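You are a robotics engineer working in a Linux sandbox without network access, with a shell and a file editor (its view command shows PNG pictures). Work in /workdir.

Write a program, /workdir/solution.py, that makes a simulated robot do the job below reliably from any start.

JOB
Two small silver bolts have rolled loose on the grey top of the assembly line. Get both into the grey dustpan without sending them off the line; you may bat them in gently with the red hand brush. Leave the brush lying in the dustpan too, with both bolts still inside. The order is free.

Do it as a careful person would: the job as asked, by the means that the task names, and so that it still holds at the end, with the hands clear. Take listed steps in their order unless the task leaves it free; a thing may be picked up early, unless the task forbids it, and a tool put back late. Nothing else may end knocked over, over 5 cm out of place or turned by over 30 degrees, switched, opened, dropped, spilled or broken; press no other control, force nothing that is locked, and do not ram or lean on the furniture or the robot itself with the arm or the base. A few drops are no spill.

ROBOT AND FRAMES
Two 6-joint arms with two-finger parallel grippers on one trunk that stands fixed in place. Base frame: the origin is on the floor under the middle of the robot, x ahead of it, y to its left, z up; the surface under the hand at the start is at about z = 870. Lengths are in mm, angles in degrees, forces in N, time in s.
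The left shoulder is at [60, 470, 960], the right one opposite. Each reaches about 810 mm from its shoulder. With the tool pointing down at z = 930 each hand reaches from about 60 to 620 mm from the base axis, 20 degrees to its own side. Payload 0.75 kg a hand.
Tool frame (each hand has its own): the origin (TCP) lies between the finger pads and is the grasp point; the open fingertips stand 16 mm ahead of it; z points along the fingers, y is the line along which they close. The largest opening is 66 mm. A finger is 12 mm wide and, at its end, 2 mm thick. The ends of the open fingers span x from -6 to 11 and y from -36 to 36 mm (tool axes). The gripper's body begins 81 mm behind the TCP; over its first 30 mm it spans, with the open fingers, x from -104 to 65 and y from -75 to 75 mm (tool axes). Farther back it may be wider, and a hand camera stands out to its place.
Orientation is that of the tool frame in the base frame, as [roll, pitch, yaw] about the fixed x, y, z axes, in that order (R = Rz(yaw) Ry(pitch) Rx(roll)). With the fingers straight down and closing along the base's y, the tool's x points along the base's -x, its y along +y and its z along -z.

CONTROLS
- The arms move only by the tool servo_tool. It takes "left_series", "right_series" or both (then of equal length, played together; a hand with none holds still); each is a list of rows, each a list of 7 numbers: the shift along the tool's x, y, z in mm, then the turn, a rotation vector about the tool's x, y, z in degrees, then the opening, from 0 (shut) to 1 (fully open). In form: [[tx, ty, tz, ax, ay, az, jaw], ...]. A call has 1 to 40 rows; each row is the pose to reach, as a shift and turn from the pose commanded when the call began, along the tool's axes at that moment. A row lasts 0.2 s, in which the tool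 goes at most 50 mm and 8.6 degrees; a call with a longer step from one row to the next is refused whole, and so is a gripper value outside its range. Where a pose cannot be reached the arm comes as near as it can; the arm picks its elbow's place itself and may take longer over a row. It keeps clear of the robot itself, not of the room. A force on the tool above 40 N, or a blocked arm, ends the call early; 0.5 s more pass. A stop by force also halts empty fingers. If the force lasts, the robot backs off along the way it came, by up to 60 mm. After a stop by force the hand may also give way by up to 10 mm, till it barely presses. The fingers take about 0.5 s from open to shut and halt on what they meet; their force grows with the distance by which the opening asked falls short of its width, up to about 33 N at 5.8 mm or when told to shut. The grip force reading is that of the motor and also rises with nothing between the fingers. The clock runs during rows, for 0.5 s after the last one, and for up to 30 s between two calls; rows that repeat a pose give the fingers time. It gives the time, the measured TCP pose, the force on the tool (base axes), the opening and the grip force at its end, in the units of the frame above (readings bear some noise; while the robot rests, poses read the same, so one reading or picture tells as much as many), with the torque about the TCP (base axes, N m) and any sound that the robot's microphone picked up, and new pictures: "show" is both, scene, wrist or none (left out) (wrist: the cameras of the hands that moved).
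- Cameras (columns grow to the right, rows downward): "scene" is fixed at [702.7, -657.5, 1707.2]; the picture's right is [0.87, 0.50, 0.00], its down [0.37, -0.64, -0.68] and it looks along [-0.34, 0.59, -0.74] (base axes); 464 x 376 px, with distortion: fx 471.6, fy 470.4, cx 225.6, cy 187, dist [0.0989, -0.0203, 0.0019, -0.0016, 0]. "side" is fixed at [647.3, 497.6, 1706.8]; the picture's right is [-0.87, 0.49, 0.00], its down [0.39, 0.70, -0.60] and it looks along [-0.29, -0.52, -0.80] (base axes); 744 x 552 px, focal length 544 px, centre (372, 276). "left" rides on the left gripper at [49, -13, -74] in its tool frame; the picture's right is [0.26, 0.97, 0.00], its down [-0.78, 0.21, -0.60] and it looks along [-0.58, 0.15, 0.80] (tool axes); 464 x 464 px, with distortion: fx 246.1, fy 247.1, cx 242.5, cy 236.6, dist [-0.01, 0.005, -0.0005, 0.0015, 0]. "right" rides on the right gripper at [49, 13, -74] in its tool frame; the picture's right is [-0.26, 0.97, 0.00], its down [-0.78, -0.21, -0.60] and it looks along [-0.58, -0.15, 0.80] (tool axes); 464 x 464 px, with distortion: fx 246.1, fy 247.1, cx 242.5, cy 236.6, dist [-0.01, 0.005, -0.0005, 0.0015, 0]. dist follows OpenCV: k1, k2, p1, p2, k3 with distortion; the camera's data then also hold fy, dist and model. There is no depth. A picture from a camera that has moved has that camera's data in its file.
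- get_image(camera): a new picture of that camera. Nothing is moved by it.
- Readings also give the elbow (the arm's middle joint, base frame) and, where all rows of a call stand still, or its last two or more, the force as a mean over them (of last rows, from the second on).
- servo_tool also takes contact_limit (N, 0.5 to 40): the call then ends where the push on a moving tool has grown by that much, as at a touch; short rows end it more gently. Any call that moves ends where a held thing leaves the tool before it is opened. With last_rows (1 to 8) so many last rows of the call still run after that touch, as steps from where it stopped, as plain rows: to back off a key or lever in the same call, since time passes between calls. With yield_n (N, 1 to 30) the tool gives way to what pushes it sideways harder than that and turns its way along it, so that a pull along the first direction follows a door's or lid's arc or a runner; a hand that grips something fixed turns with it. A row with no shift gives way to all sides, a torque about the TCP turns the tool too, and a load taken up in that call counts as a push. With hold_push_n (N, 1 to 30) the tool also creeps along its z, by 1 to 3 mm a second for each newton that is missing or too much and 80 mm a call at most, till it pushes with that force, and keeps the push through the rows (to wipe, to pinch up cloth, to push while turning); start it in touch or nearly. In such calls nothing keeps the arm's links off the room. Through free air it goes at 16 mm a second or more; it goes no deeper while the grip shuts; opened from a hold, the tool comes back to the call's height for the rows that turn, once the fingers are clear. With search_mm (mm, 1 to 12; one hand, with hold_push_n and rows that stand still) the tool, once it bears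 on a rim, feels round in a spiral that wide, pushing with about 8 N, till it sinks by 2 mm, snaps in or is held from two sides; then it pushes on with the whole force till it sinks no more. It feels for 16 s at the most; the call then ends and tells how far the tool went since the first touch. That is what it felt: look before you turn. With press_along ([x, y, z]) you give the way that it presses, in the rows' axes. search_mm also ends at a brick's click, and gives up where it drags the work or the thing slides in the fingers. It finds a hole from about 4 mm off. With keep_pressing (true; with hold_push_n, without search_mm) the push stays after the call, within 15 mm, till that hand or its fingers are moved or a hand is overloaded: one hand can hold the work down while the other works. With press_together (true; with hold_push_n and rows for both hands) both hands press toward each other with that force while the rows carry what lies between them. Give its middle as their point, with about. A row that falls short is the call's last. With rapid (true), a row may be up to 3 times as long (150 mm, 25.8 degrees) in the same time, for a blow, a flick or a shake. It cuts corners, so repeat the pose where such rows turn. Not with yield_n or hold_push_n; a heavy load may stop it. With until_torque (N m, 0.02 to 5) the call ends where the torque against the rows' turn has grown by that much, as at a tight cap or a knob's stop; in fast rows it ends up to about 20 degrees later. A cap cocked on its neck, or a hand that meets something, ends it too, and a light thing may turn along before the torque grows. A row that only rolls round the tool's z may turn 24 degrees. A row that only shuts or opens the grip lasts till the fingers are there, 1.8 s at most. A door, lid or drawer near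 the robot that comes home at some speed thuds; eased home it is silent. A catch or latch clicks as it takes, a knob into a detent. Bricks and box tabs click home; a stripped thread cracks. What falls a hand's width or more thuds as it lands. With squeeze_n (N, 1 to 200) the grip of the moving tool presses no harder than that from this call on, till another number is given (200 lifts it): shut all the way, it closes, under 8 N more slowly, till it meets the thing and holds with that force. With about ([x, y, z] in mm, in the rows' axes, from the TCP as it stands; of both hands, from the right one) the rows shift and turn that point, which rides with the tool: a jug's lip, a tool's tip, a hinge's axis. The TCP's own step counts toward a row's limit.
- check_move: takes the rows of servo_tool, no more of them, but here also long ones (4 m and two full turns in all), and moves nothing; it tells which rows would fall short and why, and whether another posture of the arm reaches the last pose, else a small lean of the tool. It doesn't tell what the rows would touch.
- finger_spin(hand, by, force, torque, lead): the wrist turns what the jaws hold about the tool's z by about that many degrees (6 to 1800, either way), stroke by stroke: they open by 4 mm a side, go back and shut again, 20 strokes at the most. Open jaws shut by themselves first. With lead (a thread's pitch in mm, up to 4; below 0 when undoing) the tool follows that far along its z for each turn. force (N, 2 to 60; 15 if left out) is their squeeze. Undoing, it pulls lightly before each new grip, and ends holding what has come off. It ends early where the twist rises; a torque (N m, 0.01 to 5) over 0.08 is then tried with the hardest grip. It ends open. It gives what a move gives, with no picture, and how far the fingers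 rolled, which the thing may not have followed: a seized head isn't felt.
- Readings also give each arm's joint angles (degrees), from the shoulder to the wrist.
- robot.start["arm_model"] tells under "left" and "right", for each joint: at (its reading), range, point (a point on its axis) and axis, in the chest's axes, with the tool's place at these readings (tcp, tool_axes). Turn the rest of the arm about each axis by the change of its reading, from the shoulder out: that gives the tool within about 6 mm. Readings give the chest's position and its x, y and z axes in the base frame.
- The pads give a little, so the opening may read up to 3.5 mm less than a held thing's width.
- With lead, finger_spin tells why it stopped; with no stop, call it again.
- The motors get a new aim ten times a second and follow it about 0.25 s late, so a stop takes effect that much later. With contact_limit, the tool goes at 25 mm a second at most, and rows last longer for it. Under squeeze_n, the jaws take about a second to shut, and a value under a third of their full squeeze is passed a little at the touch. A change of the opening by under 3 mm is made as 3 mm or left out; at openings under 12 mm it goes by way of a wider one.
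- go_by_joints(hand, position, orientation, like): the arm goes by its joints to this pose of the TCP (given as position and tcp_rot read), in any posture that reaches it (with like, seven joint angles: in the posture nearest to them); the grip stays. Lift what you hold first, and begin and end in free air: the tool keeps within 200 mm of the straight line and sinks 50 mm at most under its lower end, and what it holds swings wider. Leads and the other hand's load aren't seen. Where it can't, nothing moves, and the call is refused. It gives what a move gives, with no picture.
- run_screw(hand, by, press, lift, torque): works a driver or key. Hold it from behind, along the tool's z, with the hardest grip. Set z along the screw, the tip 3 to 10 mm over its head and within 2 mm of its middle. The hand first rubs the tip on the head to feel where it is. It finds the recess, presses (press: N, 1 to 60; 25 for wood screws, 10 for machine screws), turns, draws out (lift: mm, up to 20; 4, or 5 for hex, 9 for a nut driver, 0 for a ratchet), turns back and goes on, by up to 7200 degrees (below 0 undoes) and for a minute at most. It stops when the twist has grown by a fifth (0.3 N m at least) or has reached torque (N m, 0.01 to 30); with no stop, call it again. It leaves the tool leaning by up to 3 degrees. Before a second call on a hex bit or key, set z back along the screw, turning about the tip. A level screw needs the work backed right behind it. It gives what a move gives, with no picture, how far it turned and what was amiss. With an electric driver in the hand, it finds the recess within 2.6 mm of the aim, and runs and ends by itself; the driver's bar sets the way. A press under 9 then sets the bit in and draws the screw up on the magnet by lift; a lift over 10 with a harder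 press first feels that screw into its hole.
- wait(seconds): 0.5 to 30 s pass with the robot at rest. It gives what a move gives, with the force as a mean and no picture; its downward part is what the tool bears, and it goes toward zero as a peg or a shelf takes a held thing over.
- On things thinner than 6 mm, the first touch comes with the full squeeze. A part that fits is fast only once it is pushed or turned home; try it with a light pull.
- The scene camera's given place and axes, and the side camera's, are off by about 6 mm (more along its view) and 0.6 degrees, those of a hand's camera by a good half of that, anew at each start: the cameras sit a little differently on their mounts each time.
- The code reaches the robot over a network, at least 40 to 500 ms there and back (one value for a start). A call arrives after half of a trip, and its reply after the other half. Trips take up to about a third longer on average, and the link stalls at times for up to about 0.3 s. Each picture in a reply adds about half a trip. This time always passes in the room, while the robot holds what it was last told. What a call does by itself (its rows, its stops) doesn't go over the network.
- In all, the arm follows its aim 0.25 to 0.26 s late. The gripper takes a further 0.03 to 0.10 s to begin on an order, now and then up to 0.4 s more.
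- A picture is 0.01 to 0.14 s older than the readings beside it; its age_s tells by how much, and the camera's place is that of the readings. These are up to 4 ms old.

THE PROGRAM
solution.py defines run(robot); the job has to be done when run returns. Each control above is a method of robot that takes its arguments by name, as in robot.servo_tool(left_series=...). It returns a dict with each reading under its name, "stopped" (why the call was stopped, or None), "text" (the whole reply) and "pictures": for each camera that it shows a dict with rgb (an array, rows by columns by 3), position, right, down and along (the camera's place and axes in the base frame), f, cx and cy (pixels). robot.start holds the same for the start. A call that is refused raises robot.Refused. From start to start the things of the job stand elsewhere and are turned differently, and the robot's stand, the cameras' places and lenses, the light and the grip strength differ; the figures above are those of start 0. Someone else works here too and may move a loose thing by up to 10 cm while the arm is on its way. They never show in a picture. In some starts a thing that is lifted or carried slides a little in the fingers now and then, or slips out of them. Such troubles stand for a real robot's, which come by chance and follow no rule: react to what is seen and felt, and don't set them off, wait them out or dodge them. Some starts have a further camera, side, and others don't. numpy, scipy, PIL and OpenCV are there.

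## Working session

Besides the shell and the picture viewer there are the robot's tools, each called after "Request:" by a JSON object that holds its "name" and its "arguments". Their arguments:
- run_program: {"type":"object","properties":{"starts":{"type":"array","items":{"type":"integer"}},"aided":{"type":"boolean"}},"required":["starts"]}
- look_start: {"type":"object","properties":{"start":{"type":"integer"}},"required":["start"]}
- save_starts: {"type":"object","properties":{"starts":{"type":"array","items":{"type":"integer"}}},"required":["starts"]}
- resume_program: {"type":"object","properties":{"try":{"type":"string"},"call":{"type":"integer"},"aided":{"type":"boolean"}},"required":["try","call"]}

Start 0 reads:
time_s: 0.0
left_position: [295.9, 195.1, 1120.4]
left_tcp_rot: [179.5, -0.4, 179.9]
left_force: [-0.3, 0.1, -0.1]
left_torque: [-0.01, 0.0, -0.03]
left_grip_width: 66.1
left_grasp_force: 0.1
left_joint angles: [49.4, 2.2, 0.0, 75.7, 0.0, 102.7, 49.3]
left_elbow: [107.0, 415.9, 1257.0]
right_position: [267.7, -111.7, 1120.1]
right_tcp_rot: [-179.5, -0.3, -180.0]
right_force: [-0.4, -1.1, -0.8]
right_torque: [-0.01, 0.0, 0.02]
right_grip_width: 66.1
right_grasp_force: 0.1
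right_joint angles: [59.9, 13.5, 0.0, 60.6, 0.0, 106.5, 59.8]
right_elbow: [124.0, -359.0, 1237.9]
chest position: [-0.2, -0.2, 959.8]
chest axes: [[1.0, -0.0004, 0.0], [0.0004, 1.0, 0.0], [0.0, 0.0, 1.0]]
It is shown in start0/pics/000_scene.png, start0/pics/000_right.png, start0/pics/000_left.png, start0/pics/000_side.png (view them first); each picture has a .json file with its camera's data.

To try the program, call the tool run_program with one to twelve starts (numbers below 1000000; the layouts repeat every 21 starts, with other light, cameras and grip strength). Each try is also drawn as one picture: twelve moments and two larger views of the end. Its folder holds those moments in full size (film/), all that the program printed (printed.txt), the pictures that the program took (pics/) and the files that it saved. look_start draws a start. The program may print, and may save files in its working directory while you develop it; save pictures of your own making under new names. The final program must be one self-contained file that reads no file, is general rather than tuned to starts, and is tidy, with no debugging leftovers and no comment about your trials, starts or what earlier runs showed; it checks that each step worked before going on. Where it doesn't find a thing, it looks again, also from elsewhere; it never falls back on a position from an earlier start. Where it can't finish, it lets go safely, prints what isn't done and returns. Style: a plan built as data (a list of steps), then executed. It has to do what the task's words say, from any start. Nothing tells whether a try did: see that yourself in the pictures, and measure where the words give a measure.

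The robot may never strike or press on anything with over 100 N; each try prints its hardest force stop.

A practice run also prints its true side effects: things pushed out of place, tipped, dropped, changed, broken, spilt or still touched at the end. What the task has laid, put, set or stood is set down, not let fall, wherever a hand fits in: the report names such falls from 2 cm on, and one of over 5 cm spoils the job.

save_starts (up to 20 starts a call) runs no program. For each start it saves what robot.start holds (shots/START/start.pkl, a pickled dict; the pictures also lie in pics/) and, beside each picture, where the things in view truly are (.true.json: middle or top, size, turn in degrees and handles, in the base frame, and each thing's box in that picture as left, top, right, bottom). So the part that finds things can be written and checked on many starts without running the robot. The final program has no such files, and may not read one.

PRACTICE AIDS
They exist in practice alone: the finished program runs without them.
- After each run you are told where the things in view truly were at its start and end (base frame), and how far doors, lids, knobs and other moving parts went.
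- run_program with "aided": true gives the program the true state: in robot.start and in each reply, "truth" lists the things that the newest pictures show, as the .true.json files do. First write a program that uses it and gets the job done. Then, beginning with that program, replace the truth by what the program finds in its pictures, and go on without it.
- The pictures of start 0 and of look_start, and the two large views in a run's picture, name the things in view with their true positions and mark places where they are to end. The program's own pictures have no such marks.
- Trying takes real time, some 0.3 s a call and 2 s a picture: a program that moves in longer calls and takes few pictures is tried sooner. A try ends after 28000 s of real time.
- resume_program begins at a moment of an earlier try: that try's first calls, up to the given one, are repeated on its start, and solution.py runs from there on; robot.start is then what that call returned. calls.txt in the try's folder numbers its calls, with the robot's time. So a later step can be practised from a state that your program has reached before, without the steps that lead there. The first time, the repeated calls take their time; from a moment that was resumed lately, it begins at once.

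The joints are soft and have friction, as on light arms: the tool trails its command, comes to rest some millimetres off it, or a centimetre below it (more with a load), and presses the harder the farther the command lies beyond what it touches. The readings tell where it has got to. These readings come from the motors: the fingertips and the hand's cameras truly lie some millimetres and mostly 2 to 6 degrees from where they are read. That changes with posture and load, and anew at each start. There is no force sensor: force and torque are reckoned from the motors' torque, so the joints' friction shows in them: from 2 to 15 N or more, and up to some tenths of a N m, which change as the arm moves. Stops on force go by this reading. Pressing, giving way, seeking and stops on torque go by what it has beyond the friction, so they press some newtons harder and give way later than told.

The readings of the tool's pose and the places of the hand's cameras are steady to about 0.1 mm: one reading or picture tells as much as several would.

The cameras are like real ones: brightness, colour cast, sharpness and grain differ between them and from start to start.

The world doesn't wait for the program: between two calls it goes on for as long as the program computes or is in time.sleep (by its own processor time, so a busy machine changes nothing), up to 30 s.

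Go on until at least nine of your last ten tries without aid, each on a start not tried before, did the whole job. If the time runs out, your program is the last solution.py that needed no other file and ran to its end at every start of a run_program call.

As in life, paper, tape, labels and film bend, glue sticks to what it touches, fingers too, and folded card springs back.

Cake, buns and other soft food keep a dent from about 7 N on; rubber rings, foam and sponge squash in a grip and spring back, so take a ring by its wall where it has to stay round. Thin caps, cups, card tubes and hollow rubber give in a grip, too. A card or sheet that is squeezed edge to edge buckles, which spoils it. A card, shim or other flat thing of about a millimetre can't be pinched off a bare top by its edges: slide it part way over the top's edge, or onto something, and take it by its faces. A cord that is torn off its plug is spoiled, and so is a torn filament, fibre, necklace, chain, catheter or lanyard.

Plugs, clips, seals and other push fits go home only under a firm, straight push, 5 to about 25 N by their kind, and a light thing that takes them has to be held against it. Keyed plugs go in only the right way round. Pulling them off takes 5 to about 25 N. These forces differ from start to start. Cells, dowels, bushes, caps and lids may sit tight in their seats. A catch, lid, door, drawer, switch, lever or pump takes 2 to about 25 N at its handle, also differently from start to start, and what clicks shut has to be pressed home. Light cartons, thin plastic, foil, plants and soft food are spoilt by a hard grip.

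```bash
cd /workdir; ls -laR . | head -50; cat start0/pics/*.json; nproc; free -g; python3 -V; pip list 2>/dev/null | head -50
```

```text
.:
total 16
drwxr-xr-x  4 agent agent 4096 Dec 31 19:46 .
drwxr-xr-x 22 root  root  4096 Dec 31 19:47 ..
drwxr-xr-x  2 agent agent 4096 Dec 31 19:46 pics
drwxr-xr-x  3 agent agent 4096 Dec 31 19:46 start0

./pics:
total 8
drwxr-xr-x 2 agent agent 4096 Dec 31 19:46 .
drwxr-xr-x 4 agent agent 4096 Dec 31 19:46 ..

./start0:
total 12
drwxr-xr-x 3 agent agent 4096 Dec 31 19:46 .
drwxr-xr-x 4 agent agent 4096 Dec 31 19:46 ..
drwxr-xr-x 2 agent agent 4096 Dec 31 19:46 pics

./start0/pics:
total 1332
drwxr-xr-x 2 agent agent   4096 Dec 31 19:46 .
drwxr-xr-x 3 agent agent   4096 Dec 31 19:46 ..
-rw-r--r-- 1 agent agent    270 Jan  1  1970 000_left.json
-rw-r--r-- 1 agent agent 249221 Jan  1  1970 000_left.png
-rw-r--r-- 1 agent agent    273 Jan  1  1970 000_right.json
-rw-r--r-- 1 agent agent 279977 Jan  1  1970 000_right.png
-rw-r--r-- 1 agent agent    270 Jan  1  1970 000_scene.json
-rw-r--r-- 1 agent agent 239346 Jan  1  1970 000_scene.png
-rw-r--r-- 1 agent agent    196 Jan  1  1970 000_side.json
-rw-r--r-- 1 agent agent 562603 Jan  1  1970 000_side.png
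{"position": [248.2, 181.7, 1193.8], "right": [-0.2544, 0.967, 0.011], "down": [0.7797, 0.1983, 0.5939], "along": [0.5722, 0.1597, -0.8044], "f": 246.1, "cx": 242.5, "cy": 236.6, "fy": 247.1, "dist": [-0.01, 0.005, -0.0005, 0.0015, 0], "model": "radial", "age_s": 0.121}{"position": [219.4, -98.4, 1194.1], "right": [0.256, 0.9666, -0.0095], "down": [0.7781, -0.2003, 0.5954], "along": [0.5736, -0.1598, -0.8034], "f": 246.1, "cx": 242.5, "cy": 236.6, "fy": 247.1, "dist": [-0.01, 0.005, -0.0005, 0.0015, 0], "model": "radial", "age_s": 0.099}{"position": [702.7, -657.5, 1707.2], "right": [0.866, 0.5, 0.0], "down": [0.368, -0.6373, -0.6771], "along": [-0.3386, 0.5864, -0.7359], "f": 471.6, "cx": 225.6, "cy": 187.0, "fy": 470.4, "dist": [0.0989, -0.0203, 0.0019, -0.0016, 0], "model": "radial", "age_s": 0.094}{"position": [647.3, 497.6, 1706.8], "right": [-0.8718, 0.4899, 0.0], "down": [0.3922, 0.6978, -0.5994], "along": [-0.2936, -0.5225, -0.8005], "f": 544.2, "cx": 372.0, "cy": 276.0, "age_s": 0.105}2
               total        used        free      shared  buff/cache   available
Mem:               3           0           3           0           0           3
Swap:              0           0           0
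Python 3.13.15
```

View /workdir/start0/pics/000_scene.png

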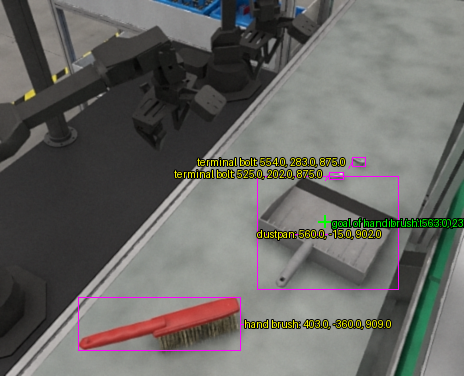

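View /workdir/start0/pics/000_right.png

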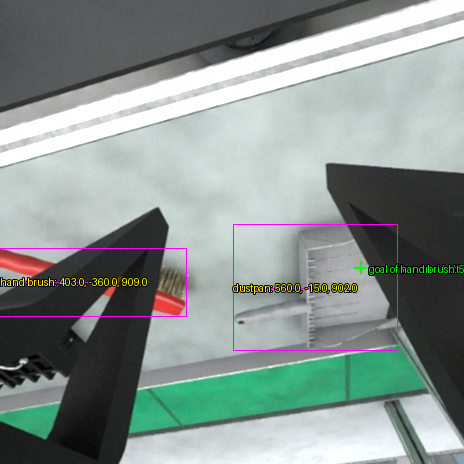

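View /workdir/start0/pics/000_left.png

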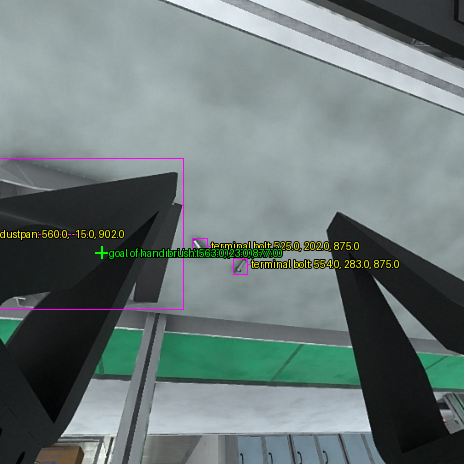

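View /workdir/start0/pics/000_side.png

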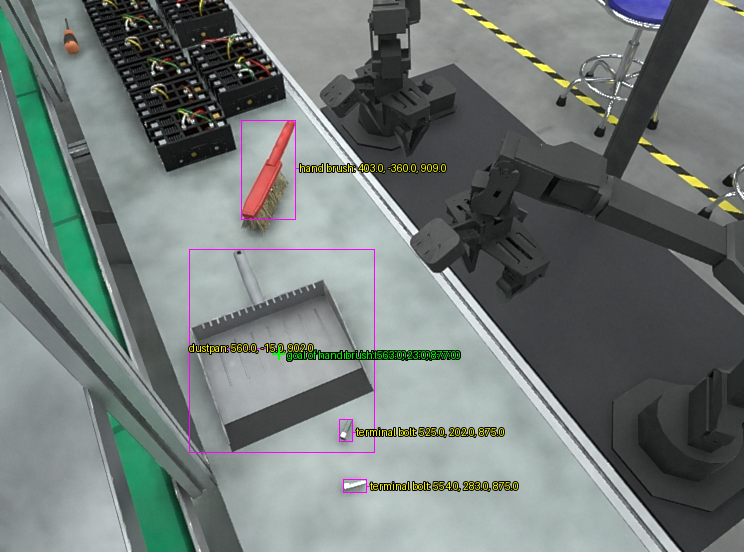

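Request:
{"name": "save_starts", "arguments": {"starts": [0,1,2,3,4,5,6,7,8,9,10,11,12,13,14,15,16,17,18,19]}}

```text
shots/0: start.pkl, pics/000_scene.true.json, pics/000_right.true.json, pics/000_left.true.json, pics/000_side.true.json
shots/1: start.pkl, pics/000_scene.true.json, pics/000_right.true.json, pics/000_left.true.json, pics/000_side.true.json
shots/2: start.pkl, pics/000_scene.true.json, pics/000_right.true.json, pics/000_left.true.json, pics/000_side.true.json
shots/3: start.pkl, pics/000_scene.true.json, pics/000_right.true.json, pics/000_left.true.json, pics/000_side.true.json
shots/4: start.pkl, pics/000_scene.true.json, pics/000_right.true.json, pics/000_left.true.json, pics/000_side.true.json
shots/5: start.pkl, pics/000_scene.true.json, pics/000_right.true.json, pics/000_left.true.json, pics/000_side.true.json
shots/6: start.pkl, pics/000_scene.true.json, pics/000_right.true.json, pics/000_left.true.json, pics/000_side.true.json
shots/7: start.pkl, pics/000_scene.true.json, pics/000_right.true.json, pics/000_left.true.json, pics/000_side.true.json
shots/8: start.pkl, pics/000_scene.true.json, pics/000_right.true.json, pics/000_left.true.json, pics/000_side.true.json
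shots/9: start.pkl, pics/000_scene.true.json, pics/000_right.true.json, pics/000_left.true.json, pics/000_side.true.json
shots/10: start.pkl, pics/000_scene.true.json, pics/000_right.true.json, pics/000_left.true.json, pics/000_side.true.json
shots/11: start.pkl, pics/000_scene.true.json, pics/000_right.true.json, pics/000_left.true.json, pics/000_side.true.json
shots/12: start.pkl, pics/000_scene.true.json, pics/000_right.true.json, pics/000_left.true.json, pics/000_side.true.json
shots/13: start.pkl, pics/000_scene.true.json, pics/000_right.true.json, pics/000_left.true.json, pics/000_side.true.json
shots/14: start.pkl, pics/000_scene.true.json, pics/000_right.true.json, pics/000_left.true.json, pics/000_side.true.json
shots/15: start.pkl, pics/000_scene.true.json, pics/000_right.true.json, pics/000_left.true.json, pics/000_side.true.json
shots/16: start.pkl, pics/000_scene.true.json, pics/000_right.true.json, pics/000_left.true.json, pics/000_side.true.json
shots/17: start.pkl, pics/000_scene.true.json, pics/000_right.true.json, pics/000_left.true.json, pics/000_side.true.json
shots/18: start.pkl, pics/000_scene.true.json, pics/000_right.true.json, pics/000_left.true.json, pics/000_side.true.json
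shots/19: start.pkl, pics/000_scene.true.json, pics/000_right.true.json, pics/000_left.true.json, pics/000_side.true.json
```

Request:
{"name": "save_starts", "arguments": {"starts": [20,21,22,23,24,25,26,27,28,29,30,31,32,33,34,35,36,37,38,39]}}

```text
shots/20: start.pkl, pics/000_scene.true.json, pics/000_right.true.json, pics/000_left.true.json, pics/000_side.true.json
shots/21: start.pkl, pics/000_scene.true.json, pics/000_right.true.json, pics/000_left.true.json, pics/000_side.true.json
shots/22: start.pkl, pics/000_scene.true.json, pics/000_right.true.json, pics/000_left.true.json, pics/000_side.true.json
shots/23: start.pkl, pics/000_scene.true.json, pics/000_right.true.json, pics/000_left.true.json, pics/000_side.true.json
shots/24: start.pkl, pics/000_scene.true.json, pics/000_right.true.json, pics/000_left.true.json, pics/000_side.true.json
shots/25: start.pkl, pics/000_scene.true.json, pics/000_right.true.json, pics/000_left.true.json, pics/000_side.true.json
shots/26: start.pkl, pics/000_scene.true.json, pics/000_right.true.json, pics/000_left.true.json, pics/000_side.true.json
shots/27: start.pkl, pics/000_scene.true.json, pics/000_right.true.json, pics/000_left.true.json, pics/000_side.true.json
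shots/28: start.pkl, pics/000_scene.true.json, pics/000_right.true.json, pics/000_left.true.json, pics/000_side.true.json
shots/29: start.pkl, pics/000_scene.true.json, pics/000_right.true.json, pics/000_left.true.json, pics/000_side.true.json
shots/30: start.pkl, pics/000_scene.true.json, pics/000_right.true.json, pics/000_left.true.json, pics/000_side.true.json
shots/31: start.pkl, pics/000_scene.true.json, pics/000_right.true.json, pics/000_left.true.json, pics/000_side.true.json
shots/32: start.pkl, pics/000_scene.true.json, pics/000_right.true.json, pics/000_left.true.json, pics/000_side.true.json
shots/33: start.pkl, pics/000_scene.true.json, pics/000_right.true.json, pics/000_left.true.json, pics/000_side.true.json
shots/34: start.pkl, pics/000_scene.true.json, pics/000_right.true.json, pics/000_left.true.json, pics/000_side.true.json
shots/35: start.pkl, pics/000_scene.true.json, pics/000_right.true.json, pics/000_left.true.json, pics/000_side.true.json
shots/36: start.pkl, pics/000_scene.true.json, pics/000_right.true.json, pics/000_left.true.json, pics/000_side.true.json
shots/37: start.pkl, pics/000_scene.true.json, pics/000_right.true.json, pics/000_left.true.json, pics/000_side.true.json
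shots/38: start.pkl, pics/000_scene.true.json, pics/000_right.true.json, pics/000_left.true.json, pics/000_side.true.json
shots/39: start.pkl, pics/000_scene.true.json, pics/000_right.true.json, pics/000_left.true.json, pics/000_side.true.json
```

```bash
cd /workdir; ls shots/0 shots/0/pics; for f in shots/0/pics/*.true.json; do echo $f; cat $f; echo; done; python3 -c "
import pickle,pprint
d=pickle.load(open('shots/0/start.pkl','rb'))
for k,v in d.items():
    if k=='pictures':
        for c,p in v.items():
            print(c,{a:(b if a!='rgb' else b.shape) for a,b in p.items()})
    else: print(k,':',v)
"; python3 -c "import numpy,scipy,cv2,PIL;print(numpy.__version__,scipy.__version__,cv2.__version__,PIL.__version__)"; python3 -c "import matplotlib; print(matplotlib.__version__)"; python3 -c "import mujoco"; python3 -c "import sklearn"; python3 -c "import torch"
```

```text
shots/0:
pics
start.pkl

shots/0/pics:
000_left.json
000_left.png
000_left.true.json
000_right.json
000_right.png
000_right.true.json
000_scene.json
000_scene.png
000_scene.true.json
000_side.json
000_side.png
000_side.true.json
shots/0/pics/000_left.true.json
{"time_s": 0.0, "things": [{"name": "terminal bolt", "centre": [554.0, 283.0, 875.0], "size": [32.0, 14.0, 12.0], "yaw": 167.0, "tilt": 4, "foot_top_z": [868.0, 882.0], "box": [233, 258, 247, 274]}, {"name": "dustpan", "centre": [560.0, -15.0, 902.0], "size": [343.0, 245.0, 64.0], "yaw": 85.0, "tilt": 0, "foot_top_z": [870.0, 934.0], "handles": [[551.0, -133.0, 919.0]], "box": [-2, 158, 183, 309]}, {"name": "terminal bolt", "centre": [525.0, 202.0, 875.0], "size": [32.0, 14.0, 12.0], "yaw": -139.0, "tilt": 4, "foot_top_z": [868.0, 882.0], "box": [192, 238, 207, 256]}, {"name": "hand brush", "centre": [403.0, -360.0, 909.0], "size": [284.0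, 36.0, 78.0], "yaw": 47.0, "tilt": 0, "foot_top_z": [870.0, 948.0], "handles": [[345.0, -422.0, 933.0]]}]}
shots/0/pics/000_right.true.json
{"time_s": 0.0, "things": [{"name": "terminal bolt", "centre": [554.0, 283.0, 875.0], "size": [32.0, 14.0, 12.0], "yaw": 167.0, "tilt": 4, "foot_top_z": [868.0, 882.0]}, {"name": "dustpan", "centre": [560.0, -15.0, 902.0], "size": [343.0, 245.0, 64.0], "yaw": 85.0, "tilt": 0, "foot_top_z": [870.0, 934.0], "handles": [[551.0, -133.0, 919.0]], "box": [233, 224, 397, 350]}, {"name": "terminal bolt", "centre": [525.0, 202.0, 875.0], "size": [32.0, 14.0, 12.0], "yaw": -139.0, "tilt": 4, "foot_top_z": [868.0, 882.0]}, {"name": "hand brush", "centre": [403.0, -360.0, 909.0], "size": [284.0, 36.0, 78.0], "yaw": 47.0, "tilt": 0, "foot_top_z": [870.0, 948.0], "handles": [[345.0, -422.0, 933.0]], "box": [-2, 248, 186, 316]}]}
shots/0/pics/000_scene.true.json
{"time_s": 0.0, "things": [{"name": "terminal bolt", "centre": [554.0, 283.0, 875.0], "size": [32.0, 14.0, 12.0], "yaw": 167.0, "tilt": 4, "foot_top_z": [868.0, 882.0], "box": [352, 157, 365, 166]}, {"name": "dustpan", "centre": [560.0, -15.0, 902.0], "size": [343.0, 245.0, 64.0], "yaw": 85.0, "tilt": 0, "foot_top_z": [870.0, 934.0], "handles": [[551.0, -133.0, 919.0]], "box": [257, 176, 398, 289]}, {"name": "terminal bolt", "centre": [525.0, 202.0, 875.0], "size": [32.0, 14.0, 12.0], "yaw": -139.0, "tilt": 4, "foot_top_z": [868.0, 882.0], "box": [329, 172, 343, 179]}, {"name": "hand brush", "centre": [403.0, -360.0, 909.0], "size": [284.0, 36.0, 78.0], "yaw": 47.0, "tilt": 0, "foot_top_z": [870.0, 948.0], "handles": [[345.0, -422.0, 933.0]], "box": [78, 297, 240, 350]}]}
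shots/0/pics/000_side.true.json
{"time_s": 0.0, "things": [{"name": "terminal bolt", "centre": [554.0, 283.0, 875.0], "size": [32.0, 14.0, 12.0], "yaw": 167.0, "tilt": 4, "foot_top_z": [868.0, 882.0], "box": [343, 479, 366, 492]}, {"name": "dustpan", "centre": [560.0, -15.0, 902.0], "size": [343.0, 245.0, 64.0], "yaw": 85.0, "tilt": 0, "foot_top_z": [870.0, 934.0], "handles": [[551.0, -133.0, 919.0]], "box": [189, 249, 374, 452]}, {"name": "terminal bolt", "centre": [525.0, 202.0, 875.0], "size": [32.0, 14.0, 12.0], "yaw": -139.0, "tilt": 4, "foot_top_z": [868.0, 882.0], "box": [339, 419, 352, 441]}, {"name": "hand brush", "centre": [403.0, -360.0, 909.0], "size": [284.0, 36.0, 78.0], "yaw": 47.0, "tilt": 0, "foot_top_z": [870.0, 948.0], "handles": [[345.0, -422.0, 933.0]], "box": [241, 120, 295, 219]}]}
stopped : None
text : time_s: 0.0
left_position: [295.9, 195.1, 1120.4]
left_tcp_rot: [179.5, -0.4, 179.9]
left_force: [-0.3, 0.1, -0.1]
left_torque: [-0.01, 0.0, -0.03]
left_grip_width: 66.1
left_grasp_force: 0.1
left_joint angles: [49.4, 2.2, 0.0, 75.7, 0.0, 102.7, 49.3]
left_elbow: [107.0, 415.9, 1257.0]
right_position: [267.7, -111.7, 1120.1]
right_tcp_rot: [-179.5, -0.3, -180.0]
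right_force: [-0.4, -1.1, -0.8]
right_torque: [-0.01, 0.0, 0.02]
right_grip_width: 66.1
right_grasp_force: 0.1
right_joint angles: [59.9, 13.5, 0.0, 60.6, 0.0, 106.5, 59.8]
right_elbow: [124.0, -359.0, 1237.9]
chest position: [-0.2, -0.2, 959.8]
chest axes: [[1.0, -0.0004, 0.0], [0.0004, 1.0, 0.0], [0.0, 0.0, 1.0]]
time_s : 0.0
left_position : [295.9, 195.1, 1120.4]
left_tcp_rot : [179.5, -0.4, 179.9]
left_force : [-0.3, 0.1, -0.1]
left_torque : [-0.01, 0.0, -0.03]
left_grip_width : 66.1
left_grasp_force : 0.1
left_joint angles : [49.4, 2.2, 0.0, 75.7, 0.0, 102.7, 49.3]
left_elbow : [107.0, 415.9, 1257.0]
right_position : [267.7, -111.7, 1120.1]
right_tcp_rot : [-179.5, -0.3, -180.0]
right_force : [-0.4, -1.1, -0.8]
right_torque : [-0.01, 0.0, 0.02]
right_grip_width : 66.1
right_grasp_force : 0.1
right_joint angles : [59.9, 13.5, 0.0, 60.6, 0.0, 106.5, 59.8]
right_elbow : [124.0, -359.0, 1237.9]
chest position : [-0.2, -0.2, 959.8]
chest axes : [[1.0, -0.0004, 0.0], [0.0004, 1.0, 0.0], [0.0, 0.0, 1.0]]
scene {'position': array([ 702.7, -657.5, 1707.2]), 'right': array([0.866, 0.5  , 0.   ]), 'down': array([ 0.368 , -0.6373, -0.6771]), 'along': array([-0.3386,  0.5864, -0.7359]), 'f': 471.6, 'cx': 225.6, 'cy': 187.0, 'fy': 470.4, 'dist': array([ 0.0989, -0.0203,  0.0019, -0.0016,  0.    ]), 'model': 'radial', 'age_s': 0.094, 'rgb': (376, 464, 3)}
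right {'position': array([ 219.4,  -98.4, 1194.1]), 'right': array([ 0.256 ,  0.9666, -0.0095]), 'down': array([ 0.7781, -0.2003,  0.5954]), 'along': array([ 0.5736, -0.1598, -0.8034]), 'f': 246.1, 'cx': 242.5, 'cy': 236.6, 'fy': 247.1, 'dist': array([-0.01  ,  0.005 , -0.0005,  0.0015,  0.    ]), 'model': 'radial', 'age_s': 0.099, 'rgb': (464, 464, 3)}
left {'position': array([ 248.2,  181.7, 1193.8]), 'right': array([-0.2544,  0.967 ,  0.011 ]), 'down': array([0.7797, 0.1983, 0.5939]), 'along': array([ 0.5722,  0.1597, -0.8044]), 'f': 246.1, 'cx': 242.5, 'cy': 236.6, 'fy': 247.1, 'dist': array([-0.01  ,  0.005 , -0.0005,  0.0015,  0.    ]), 'model': 'radial', 'age_s': 0.121, 'rgb': (464, 464, 3)}
side {'position': array([ 647.3,  497.6, 1706.8]), 'right': array([-0.8718,  0.4899,  0.    ]), 'down': array([ 0.3922,  0.6978, -0.5994]), 'along': array([-0.2936, -0.5225, -0.8005]), 'f': 544.2, 'cx': 372.0, 'cy': 276.0, 'age_s': 0.105, 'rgb': (552, 744, 3)}
arm_model : {'left': {'at': [49.36, 2.24, 0.0, 75.74, -0.01, 102.72, 49.27], 'range': [[-175.0, 175.0], [-104.0, 70.0], [0.0, 0.0], [2.0, 178.0], [-175.0, 175.0], [-105.0, 126.0], [-175.0, 175.0]], 'point': [[60.0, 470.0, -48.0], [60.0, 470.0, 0.0], [60.0, 470.0, 0.0], [106.4, 416.0, 297.4], [233.8, 267.5, 339.1], [297.5, 193.3, 360.0], [296.7, 194.3, 255.2]], 'axis': [[0.0, 0.0, -1.0], [0.7588, 0.6513, 0.0], [0.0, 0.0, 0.0], [0.7588, 0.6513, 0.0], [-0.637, 0.7422, -0.2084], [0.7588, 0.6513, 0.0001], [0.0078, -0.0092, 0.9999]], 'slides': [False, False, False, False, False, False, False], 'tcp': [296.0, 195.2, 160.2], 'tool_axes': [[-1.0, 0.0008, 0.007], [0.0008, 1.0, 0.0092], [-0.007, 0.0092, -0.9999]]}, 'right': {'at': [59.89, 13.5, 0.0, 60.64, 0.02, 106.48, 59.81], 'range': [[-175.0, 175.0], [-104.0, 70.0], [0.0, 0.0],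 [2.0, 178.0], [-175.0, 175.0], [-105.0, 126.0], [-175.0, 175.0]], 'point': [[60.0, -470.0, -48.1], [60.0, -470.0, 0.0], [60.0, -470.0, 0.0], [124.2, -359.3, 277.8], [220.7, -192.9, 332.5], [268.9, -109.7, 359.8], [268.4, -110.6, 255.1]], 'axis': [[0.0, 0.0, 1.0], [-0.8651, 0.5017, 0.0], [0.0, 0.0, 0.0], [-0.8651, 0.5017, 0.0], [0.4826, 0.8321, 0.2733], [-0.8651, 0.5016, 0.0004], [-0.0057, -0.0091, -0.9999]], 'slides': [False, False, False, False, False, False, False], 'tcp': [267.9, -111.5, 160.1], 'tool_axes': [[-1.0, -0.0007, 0.0049], [-0.0007, 1.0, -0.0091], [-0.0049, -0.0091, -0.9999]]}}
2.3.5 1.16.1 4.12.0 12.3.0Traceback (most recent call last):
  File "<string>", line 1, in <module>
    import matplotlib; print(matplotlib.__version__)
    ^^^^^^^^^^^^^^^^^
ModuleNotFoundError: No module named 'matplotlib'
Traceback (most recent call last):
  File "<string>", line 1, in <module>
    import sklearn
ModuleNotFoundError: No module named 'sklearn'
Traceback (most recent call last):
  File "<string>", line 1, in <module>
    import torch
ModuleNotFoundError: No module named 'torch'
```

```bash
cd /workdir; cat > summ.py <<'E'
import pickle,json,sys,glob,numpy as np
for s in range(0,40):
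    d=pickle.load(open(f'shots/{s}/start.pkl','rb'))
    t=json.load(open(f'shots/{s}/pics/000_scene.true.json'))['things']
    o=f"{s:2d} {list(d['pictures'])[3:]} L{np.round(d['left_position'])} R{np.round(d['right_position'])} "
    print(o)
    for th in sorted(t,key=lambda x:x['name']):
        print('     ',th['name'],th['centre'],th['size'],th['yaw'],th['tilt'],th['foot_top_z'],th.get('handles'), 'box' in th)
E
python3 summ.py | head -130
```

```text
 0 ['side'] L[ 296.  195. 1120.] R[ 268. -112. 1120.] 
      dustpan [560.0, -15.0, 902.0] [343.0, 245.0, 64.0] 85.0 0 [870.0, 934.0] [[551.0, -133.0, 919.0]] True
      hand brush [403.0, -360.0, 909.0] [284.0, 36.0, 78.0] 47.0 0 [870.0, 948.0] [[345.0, -422.0, 933.0]] True
      terminal bolt [554.0, 283.0, 875.0] [32.0, 14.0, 12.0] 167.0 4 [868.0, 882.0] None True
      terminal bolt [525.0, 202.0, 875.0] [32.0, 14.0, 12.0] -139.0 4 [868.0, 882.0] None True
 1 ['side'] L[ 308.  176. 1143.] R[ 280.  -76. 1119.] 
      dustpan [534.0, -44.0, 902.0] [343.0, 245.0, 64.0] 9.0 0 [870.0, 934.0] [[417.0, -62.0, 919.0]] True
      hand brush [403.0, -323.0, 909.0] [284.0, 36.0, 78.0] -21.0 0 [870.0, 948.0] [[324.0, -293.0, 933.0]] True
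      terminal bolt [317.0, 210.0, 875.0] [32.0, 14.0, 12.0] 117.0 4 [868.0, 882.0] None True
      terminal bolt [469.0, 291.0, 875.0] [32.0, 14.0, 12.0] -19.0 4 [868.0, 882.0] None True
 2 ['side'] L[ 304.  183. 1120.] R[ 282.  -68. 1120.] 
      dustpan [524.0, -30.0, 902.0] [343.0, 245.0, 64.0] 5.0 0 [870.0, 934.0] [[406.0, -39.0, 919.0]] True
      hand brush [638.0, -286.0, 909.0] [284.0, 36.0, 78.0] 155.0 0 [870.0, 948.0] [[715.0, -322.0, 933.0]] True
      terminal bolt [628.0, 144.0, 875.0] [32.0, 14.0, 12.0] -4.0 4 [868.0, 882.0] None True
      terminal bolt [690.0, 320.0, 875.0] [32.0, 14.0, 12.0] 86.0 4 [868.0, 882.0] None True
 3 ['side'] L[ 260.  129. 1120.] R[ 284.  -61. 1119.] 
      dustpan [520.0, -10.0, 902.0] [343.0, 245.0, 64.0] -2.0 0 [870.0, 934.0] [[402.0, -7.0, 919.0]] True
      hand brush [737.0, -257.0, 909.0] [284.0, 36.0, 78.0] -153.0 0 [870.0, 948.0] [[813.0, -219.0, 933.0]] True
      terminal bolt [508.0, 264.0, 875.0] [32.0, 14.0, 12.0] -87.0 4 [868.0, 882.0] None True
      terminal bolt [642.0, 301.0, 875.0] [32.0, 14.0, 12.0] -6.0 4 [868.0, 882.0] None True
 4 ['side'] L[ 287.  209. 1120.] R[ 286.  -53. 1118.] 
      dustpan [496.0, 36.0, 902.0] [343.0, 245.0, 64.0] 4.0 0 [870.0, 934.0] [[378.0, 28.0, 919.0]] True
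      hand brush [593.0, -245.0, 909.0] [284.0, 36.0, 78.0] -21.0 0 [870.0, 948.0] [[514.0, -214.0, 933.0]] True
      terminal bolt [395.0, 292.0, 875.0] [32.0, 14.0, 12.0] 43.0 4 [868.0, 882.0] None True
      terminal bolt [647.0, 210.0, 875.0] [32.0, 14.0, 12.0] -43.0 4 [868.0, 882.0] None True
 5 ['side'] L[ 268.  233. 1168.] R[ 283.  -66. 1119.] 
      dustpan [452.0, 100.0, 902.0] [343.0, 245.0, 64.0] 0.0 0 [870.0, 934.0] [[333.0, 100.0, 919.0]] True
      hand brush [456.0, -169.0, 909.0] [284.0, 36.0, 78.0] 128.0 0 [870.0, 948.0] [[509.0, -236.0, 933.0]] True
      terminal bolt [453.0, 274.0, 875.0] [32.0, 14.0, 12.0] 2.0 4 [868.0, 882.0] None True
      terminal bolt [528.0, 273.0, 875.0] [32.0, 14.0, 12.0] -103.0 4 [868.0, 882.0] None True
 6 ['side'] L[ 232.  677. 1113.] R[ 277.  -86. 1119.] 
      dustpan [602.0, 50.0, 902.0] [343.0, 245.0, 64.0] 0.0 0 [870.0, 934.0] [[484.0, 50.0, 919.0]] True
      hand brush [727.0, -170.0, 909.0] [284.0, 36.0, 78.0] 158.0 0 [870.0, 948.0] [[806.0, -202.0, 933.0]] True
      terminal bolt [611.0, 214.0, 875.0] [32.0, 14.0, 12.0] -136.0 4 [868.0, 882.0] None True
      terminal bolt [732.0, 238.0, 875.0] [32.0, 14.0, 12.0] -147.0 4 [868.0, 882.0] None True
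 7 ['side'] L[ 245.  665. 1114.] R[ 280.  -74. 1120.] 
      dustpan [559.0, 0.0, 902.0] [343.0, 245.0, 64.0] 176.0 0 [870.0, 934.0] [[677.0, -9.0, 919.0]] True
      hand brush [495.0, -335.0, 909.0] [284.0, 36.0, 78.0] -90.0 0 [870.0, 948.0] [[496.0, -251.0, 933.0]] True
      terminal bolt [575.0, 228.0, 875.0] [32.0, 14.0, 12.0] 26.0 4 [868.0, 882.0] None True
      terminal bolt [645.0, 290.0, 875.0] [32.0, 14.0, 12.0] 55.0 4 [868.0, 882.0] None True
 8 ['side'] L[ 294.  199. 1121.] R[ 282.  -67. 1119.] 
      dustpan [552.0, 50.0, 902.0] [343.0, 245.0, 64.0] 0.0 0 [870.0, 934.0] [[434.0, 50.0, 919.0]] True
      hand brush [646.0, -208.0, 909.0] [284.0, 36.0, 78.0] 22.0 0 [870.0, 948.0] [[567.0, -239.0, 933.0]] True
      terminal bolt [541.0, 199.0, 875.0] [32.0, 14.0, 12.0] -31.0 4 [868.0, 882.0] None True
      terminal bolt [614.0, 202.0, 875.0] [32.0, 14.0, 12.0] -56.0 4 [868.0, 882.0] None True
 9 ['side'] L[ 289.  206. 1120.] R[ 281.  -70. 1119.] 
      dustpan [609.0, 52.0, 902.0] [343.0, 245.0, 64.0] 164.0 0 [870.0, 934.0] [[723.0, 19.0, 919.0]] True
      hand brush [518.0, -289.0, 909.0] [284.0, 36.0, 78.0] 16.0 0 [870.0, 948.0] [[436.0, -313.0, 933.0]] True
      terminal bolt [571.0, 308.0, 875.0] [32.0, 14.0, 12.0] 143.0 4 [868.0, 882.0] None True
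      terminal bolt [661.0, 298.0, 875.0] [32.0, 14.0, 12.0] -18.0 4 [868.0, 882.0] None True
10 ['side'] L[ 263.  122. 1119.] R[ 275.  -93. 1120.] 
      dustpan [588.0, -13.0, 902.0] [343.0, 245.0, 64.0] -92.0 0 [870.0, 934.0] [[591.0, 105.0, 919.0]] True
      hand brush [425.0, -325.0, 909.0] [284.0, 36.0, 78.0] 26.0 0 [870.0, 948.0] [[349.0, -362.0, 933.0]] True
      terminal bolt [369.0, 185.0, 875.0] [32.0, 14.0, 12.0] 150.0 4 [868.0, 882.0] None True
      terminal bolt [613.0, 245.0, 875.0] [32.0, 14.0, 12.0] -106.0 4 [868.0, 882.0] None True
11 ['side'] L[ 325.  723. 1109.] R[ 277.  -86. 1119.] 
      dustpan [482.0, -61.0, 902.0] [343.0, 245.0, 64.0] -12.0 0 [870.0, 934.0] [[367.0, -36.0, 919.0]] True
      hand brush [634.0, -276.0, 909.0] [284.0, 36.0, 78.0] 175.0 0 [870.0, 948.0] [[719.0, -283.0, 933.0]] True
      terminal bolt [649.0, 218.0, 875.0] [32.0, 14.0, 12.0] 32.0 4 [868.0, 882.0] None True
      terminal bolt [549.0, 161.0, 875.0] [32.0, 14.0, 12.0] -155.0 4 [868.0, 882.0] None True
12 ['side'] L[ 285.  211. 1120.] R[ 277.  -88. 1119.] 
      dustpan [499.0, 71.0, 902.0] [343.0, 245.0, 64.0] -178.0 0 [870.0, 934.0] [[617.0, 75.0, 919.0]] True
      hand brush [508.0, -225.0, 909.0] [284.0, 36.0, 78.0] -14.0 0 [870.0, 948.0] [[426.0, -204.0, 933.0]] True
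      terminal bolt [472.0, 301.0, 875.0] [32.0, 14.0, 12.0] -12.0 4 [868.0, 882.0] None True
      terminal bolt [685.0, 253.0, 875.0] [32.0, 14.0, 12.0] 103.0 4 [868.0, 882.0] None True
13 ['side'] L[ 312.  167. 1120.] R[ 282.  -69. 1119.] 
      dustpan [523.0, -10.0, 902.0] [343.0, 245.0, 64.0] -27.0 0 [870.0, 934.0] [[417.0, 43.0, 919.0]] True
      hand brush [542.0, -260.0, 909.0] [284.0, 36.0, 78.0] 1.0 0 [870.0, 948.0] [[458.0, -262.0, 933.0]] True
      terminal bolt [446.0, 206.0, 875.0] [32.0, 14.0, 12.0] -53.0 4 [868.0, 882.0] None True
      terminal bolt [731.0, 302.0, 875.0] [32.0, 14.0, 12.0] -88.0 4 [868.0, 882.0] None True
14 ['side'] L[ 303.  183. 1146.] R[ 282.  -66. 1119.] 
      dustpan [516.0, -4.0, 902.0] [343.0, 245.0, 64.0] -12.0 0 [870.0, 934.0] [[400.0, 20.0, 919.0]] True
      hand brush [329.0, -274.0, 909.0] [284.0, 36.0, 78.0] -30.0 0 [870.0, 948.0] [[255.0, -232.0, 933.0]] True
      terminal bolt [481.0, 231.0, 875.0] [32.0, 14.0, 12.0] -133.0 4 [868.0, 882.0] None True
      terminal bolt [602.0, 231.0, 875.0] [32.0, 14.0, 12.0] -22.0 4 [868.0, 882.0] None True
15 ['side'] L[ 260.  649. 1114.] R[ 271. -103. 1119.] 
      dustpan [581.0, -61.0, 902.0] [343.0, 245.0, 64.0] 170.0 0 [870.0, 934.0] [[698.0, -80.0, 919.0]] True
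      hand brush [395.0, -319.0, 909.0] [284.0, 36.0, 78.0] -28.0 0 [870.0, 948.0] [[320.0, -279.0, 933.0]] True
      terminal bolt [478.0, 152.0, 875.0] [32.0, 14.0, 12.0] -25.0 4 [868.0, 882.0] None True
      terminal bolt [590.0, 194.0, 875.0] [32.0, 14.0, 12.0] -21.0 4 [868.0, 882.0] None True
16 ['side'] L[ 294.  197. 1120.] R[ 275.  -91. 1119.] 
      dustpan [564.0, -15.0, 902.0] [343.0, 245.0, 64.0] -1.0 0 [870.0, 934.0] [[446.0, -13.0, 919.0]] True
      hand brush [563.0, -304.0, 909.0] [284.0, 36.0, 78.0] 155.0 0 [870.0, 948.0] [[639.0, -340.0, 933.0]] True
      terminal bolt [498.0, 244.0, 875.0] [32.0, 14.0, 12.0] 54.0 4 [868.0, 882.0] None True
      terminal bolt [642.0, 317.0, 875.0] [32.0, 14.0, 12.0] 74.0 4 [868.0, 882.0] None True
17 ['side'] L[ 247.  663. 1112.] R[ 274.  -95. 1120.] 
      dustpan [628.0, -18.0, 902.0] [343.0, 245.0, 64.0] 161.0 0 [870.0, 934.0] [[740.0, -56.0, 919.0]] True
      hand brush [553.0, -306.0, 909.0] [284.0, 36.0, 78.0] 165.0 0 [870.0, 948.0] [[635.0, -328.0, 933.0]] True
      terminal bolt [687.0, 250.0, 875.0] [32.0, 14.0, 12.0] -11.0 4 [868.0, 882.0] None True
      terminal bolt [760.0, 189.0, 875.0] [32.0, 14.0, 12.0] -101.0 4 [868.0, 882.0] None True
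18 ['side'] L[ 319.  271. 1120.] R[ 300. -470. 1158.] 
      dustpan [564.0, 65.0, 902.0] [343.0, 245.0, 64.0] -84.0 0 [870.0, 934.0] [[552.0, 183.0, 919.0]] True
      hand brush [390.0, -166.0, 909.0] [284.0, 36.0, 78.0] 5.0 0 [870.0, 948.0] [[305.0, -173.0, 933.0]] True
      terminal bolt [330.0, 293.0, 875.0] [32.0, 14.0, 12.0] -56.0 4 [868.0, 882.0] None True
      terminal bolt [506.0, 363.0, 875.0] [32.0, 14.0, 12.0] 144.0 4 [868.0, 882.0] None True
      wired breaker chassis [336.0, -586.0, 915.0] [105.0, 165.0, 90.0] -89.0 0 [870.0, 960.0] None True
      wired breaker chassis [514.0, -468.0, 915.0] [105.0, 165.0, 91.0] -91.0 0 [870.0, 961.0] None True
      wired breaker chassis [338.0, -706.0, 915.0] [105.0, 165.0, 90.0] -89.0 0 [870.0, 960.0] None False
      wired breaker chassis [518.0, -586.0, 915.0] [105.0, 165.0, 90.0] -91.0 0 [870.0, 960.0] None False
      wired breaker chassis [515.0, -703.0, 915.0] [105.0, 165.0, 91.0] -89.0 0 [870.0, 961.0] None False
19 ['side'] L[ 253.  657. 1112.] R[ 272. -100. 1119.] 
      dustpan [512.0, -40.0, 902.0] [343.0, 245.0, 64.0] -4.0 0 [870.0, 934.0] [[394.0, -31.0, 919.0]] True
      hand brush [566.0, -345.0, 909.0] [284.0, 36.0, 78.0] 100.0 0 [870.0, 948.0] [[581.0, -428.0, 933.0]] True
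      terminal bolt [550.0, 173.0, 875.0] [32.0, 14.0, 12.0] -20.0 4 [868.0, 882.0] None True
      terminal bolt [636.0, 225.0, 875.0] [32.0, 14.0, 12.0] -48.0 4 [868.0, 882.0] None True
20 ['side'] L[ 311.  171. 1148.] R[ 267. -114. 1119.] 
      dustpan [452.0, 0.0, 902.0] [343.0, 245.0, 64.0] 0.0 0 [870.0, 934.0] [[333.0, 0.0, 919.0]] True
      hand brush [596.0, -237.0, 909.0] [284.0, 36.0, 78.0] -145.0 0 [870.0, 948.0] [[665.0, -188.0, 933.0]] True
      terminal bolt [513.0, 251.0, 875.0] [32.0, 14.0, 12.0] 67.0 4 [868.0, 882.0] None True
      terminal bolt [668.0, 197.0, 875.0] [32.0, 14.0, 12.0] 10.0 4 [868.0, 882.0] None True
21 ['side'] L[ 310.  171. 1120.] R[ 273.  -97. 1120.] 
      dustpan [560.0, -15.0, 902.0] [343.0, 245.0, 64.0] 85.0 0 [870.0, 934.0] [[551.0, -133.0, 919.0]] True
      hand brush [403.0, -360.0, 909.0] [284.0, 36.0, 78.0] 47.0 0 [870.0, 948.0] [[345.0, -422.0, 933.0]] True
      terminal bolt [554.0, 283.0, 875.0] [32.0, 14.0, 12.0] 167.0 4 [868.0, 882.0] None True
      terminal bolt [525.0, 203.0, 875.0] [32.0, 14.0, 12.0] -139.0 4 [868.0, 882.0] None True
22 ['side'] L[ 300.  189. 1121.] R[ 279.  -79. 1119.] 
      dustpan [534.0, -44.0, 902.0] [343.0, 245.0, 64.0] 9.0 0 [870.0, 934.0] [[417.0, -62.0, 919.0]] True
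      hand brush [403.0, -324.0, 909.0] [284.0, 36.0, 78.0] -21.0 0 [870.0, 948.0] [[324.0, -293.0, 933.0]] True
      terminal bolt [317.0, 210.0, 875.0] [32.0, 14.0, 12.0] 117.0 4 [868.0, 882.0] None True
      terminal bolt [470.0, 291.0, 875.0] [32.0, 14.0, 12.0] -19.0 4 [868.0, 882.0] None True
23 ['side'] L[ 244.  665. 1112.] R[ 268. -111. 1146.] 
      dustpan [524.0, -30.0, 902.0] [343.0, 245.0, 64.0] 5.0 0 [870.0, 934.0] [[406.0, -39.0, 919.0]] True
      hand brush [638.0, -286.0, 909.0] [284.0, 36.0, 78.0] 155.0 0 [870.0, 948.0] [[715.0, -322.0, 933.0]] True
      terminal bolt [628.0, 144.0, 875.0] [32.0, 14.0, 12.0] -4.0 4 [868.0, 882.0] None True
      terminal bolt [690.0, 320.0, 875.0] [32.0, 14.0, 12.0] 86.0 4 [868.0, 882.0] None True
24 ['side'] L[ 309.  174. 1120.] R[ 283.  -66. 1119.] 
      dustpan [520.0, -10.0, 902.0] [343.0, 245.0, 64.0] -2.0 0 [870.0, 934.0] [[402.0, -7.0, 919.0]] True
      hand brush [737.0, -258.0, 909.0] [284.0, 36.0, 78.0] -153.0 0 [870.0, 948.0] [[812.0, -219.0, 933.0]] True
      terminal bolt [508.0, 264.0, 875.0] [32.0, 14.0, 12.0] -87.0 4 [868.0, 882.0] None True
      terminal bolt [642.0, 301.0, 875.0] [32.0, 14.0, 12.0] -6.0 4 [868.0, 882.0] None TrueException ignored on flushing sys.stdout:
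BrokenPipeError: [Errno 32] Broken pipe
```

```bash
cd /workdir; mkdir -p v; cat > mont.py <<'E'
import sys,cv2,numpy as np,pickle
cam=sys.argv[1]; a,b=int(sys.argv[2]),int(sys.argv[3]); nc=int(sys.argv[4]); sc=float(sys.argv[5])
ims=[]
for s in range(a,b):
    d=pickle.load(open(f'shots/{s}/start.pkl','rb'))
    im=d['pictures'][cam]['rgb'][:,:,::-1].copy()
    im=cv2.resize(im,None,fx=sc,fy=sc,interpolation=cv2.INTER_AREA)
    cv2.putText(im,str(s),(5,20),0,0.7,(0,255,255),2)
    ims.append(im)
while len(ims)%nc: ims.append(ims[0]*0)
cv2.imwrite(f'v/m_{cam}.png',np.vstack([np.hstack(ims[i:i+nc]) for i in range(0,len(ims),nc)]))
E
python3 mont.py scene 0 21 5 0.85; python3 mont.py side 0 21 5 0.53
```

```text
(no output)
```

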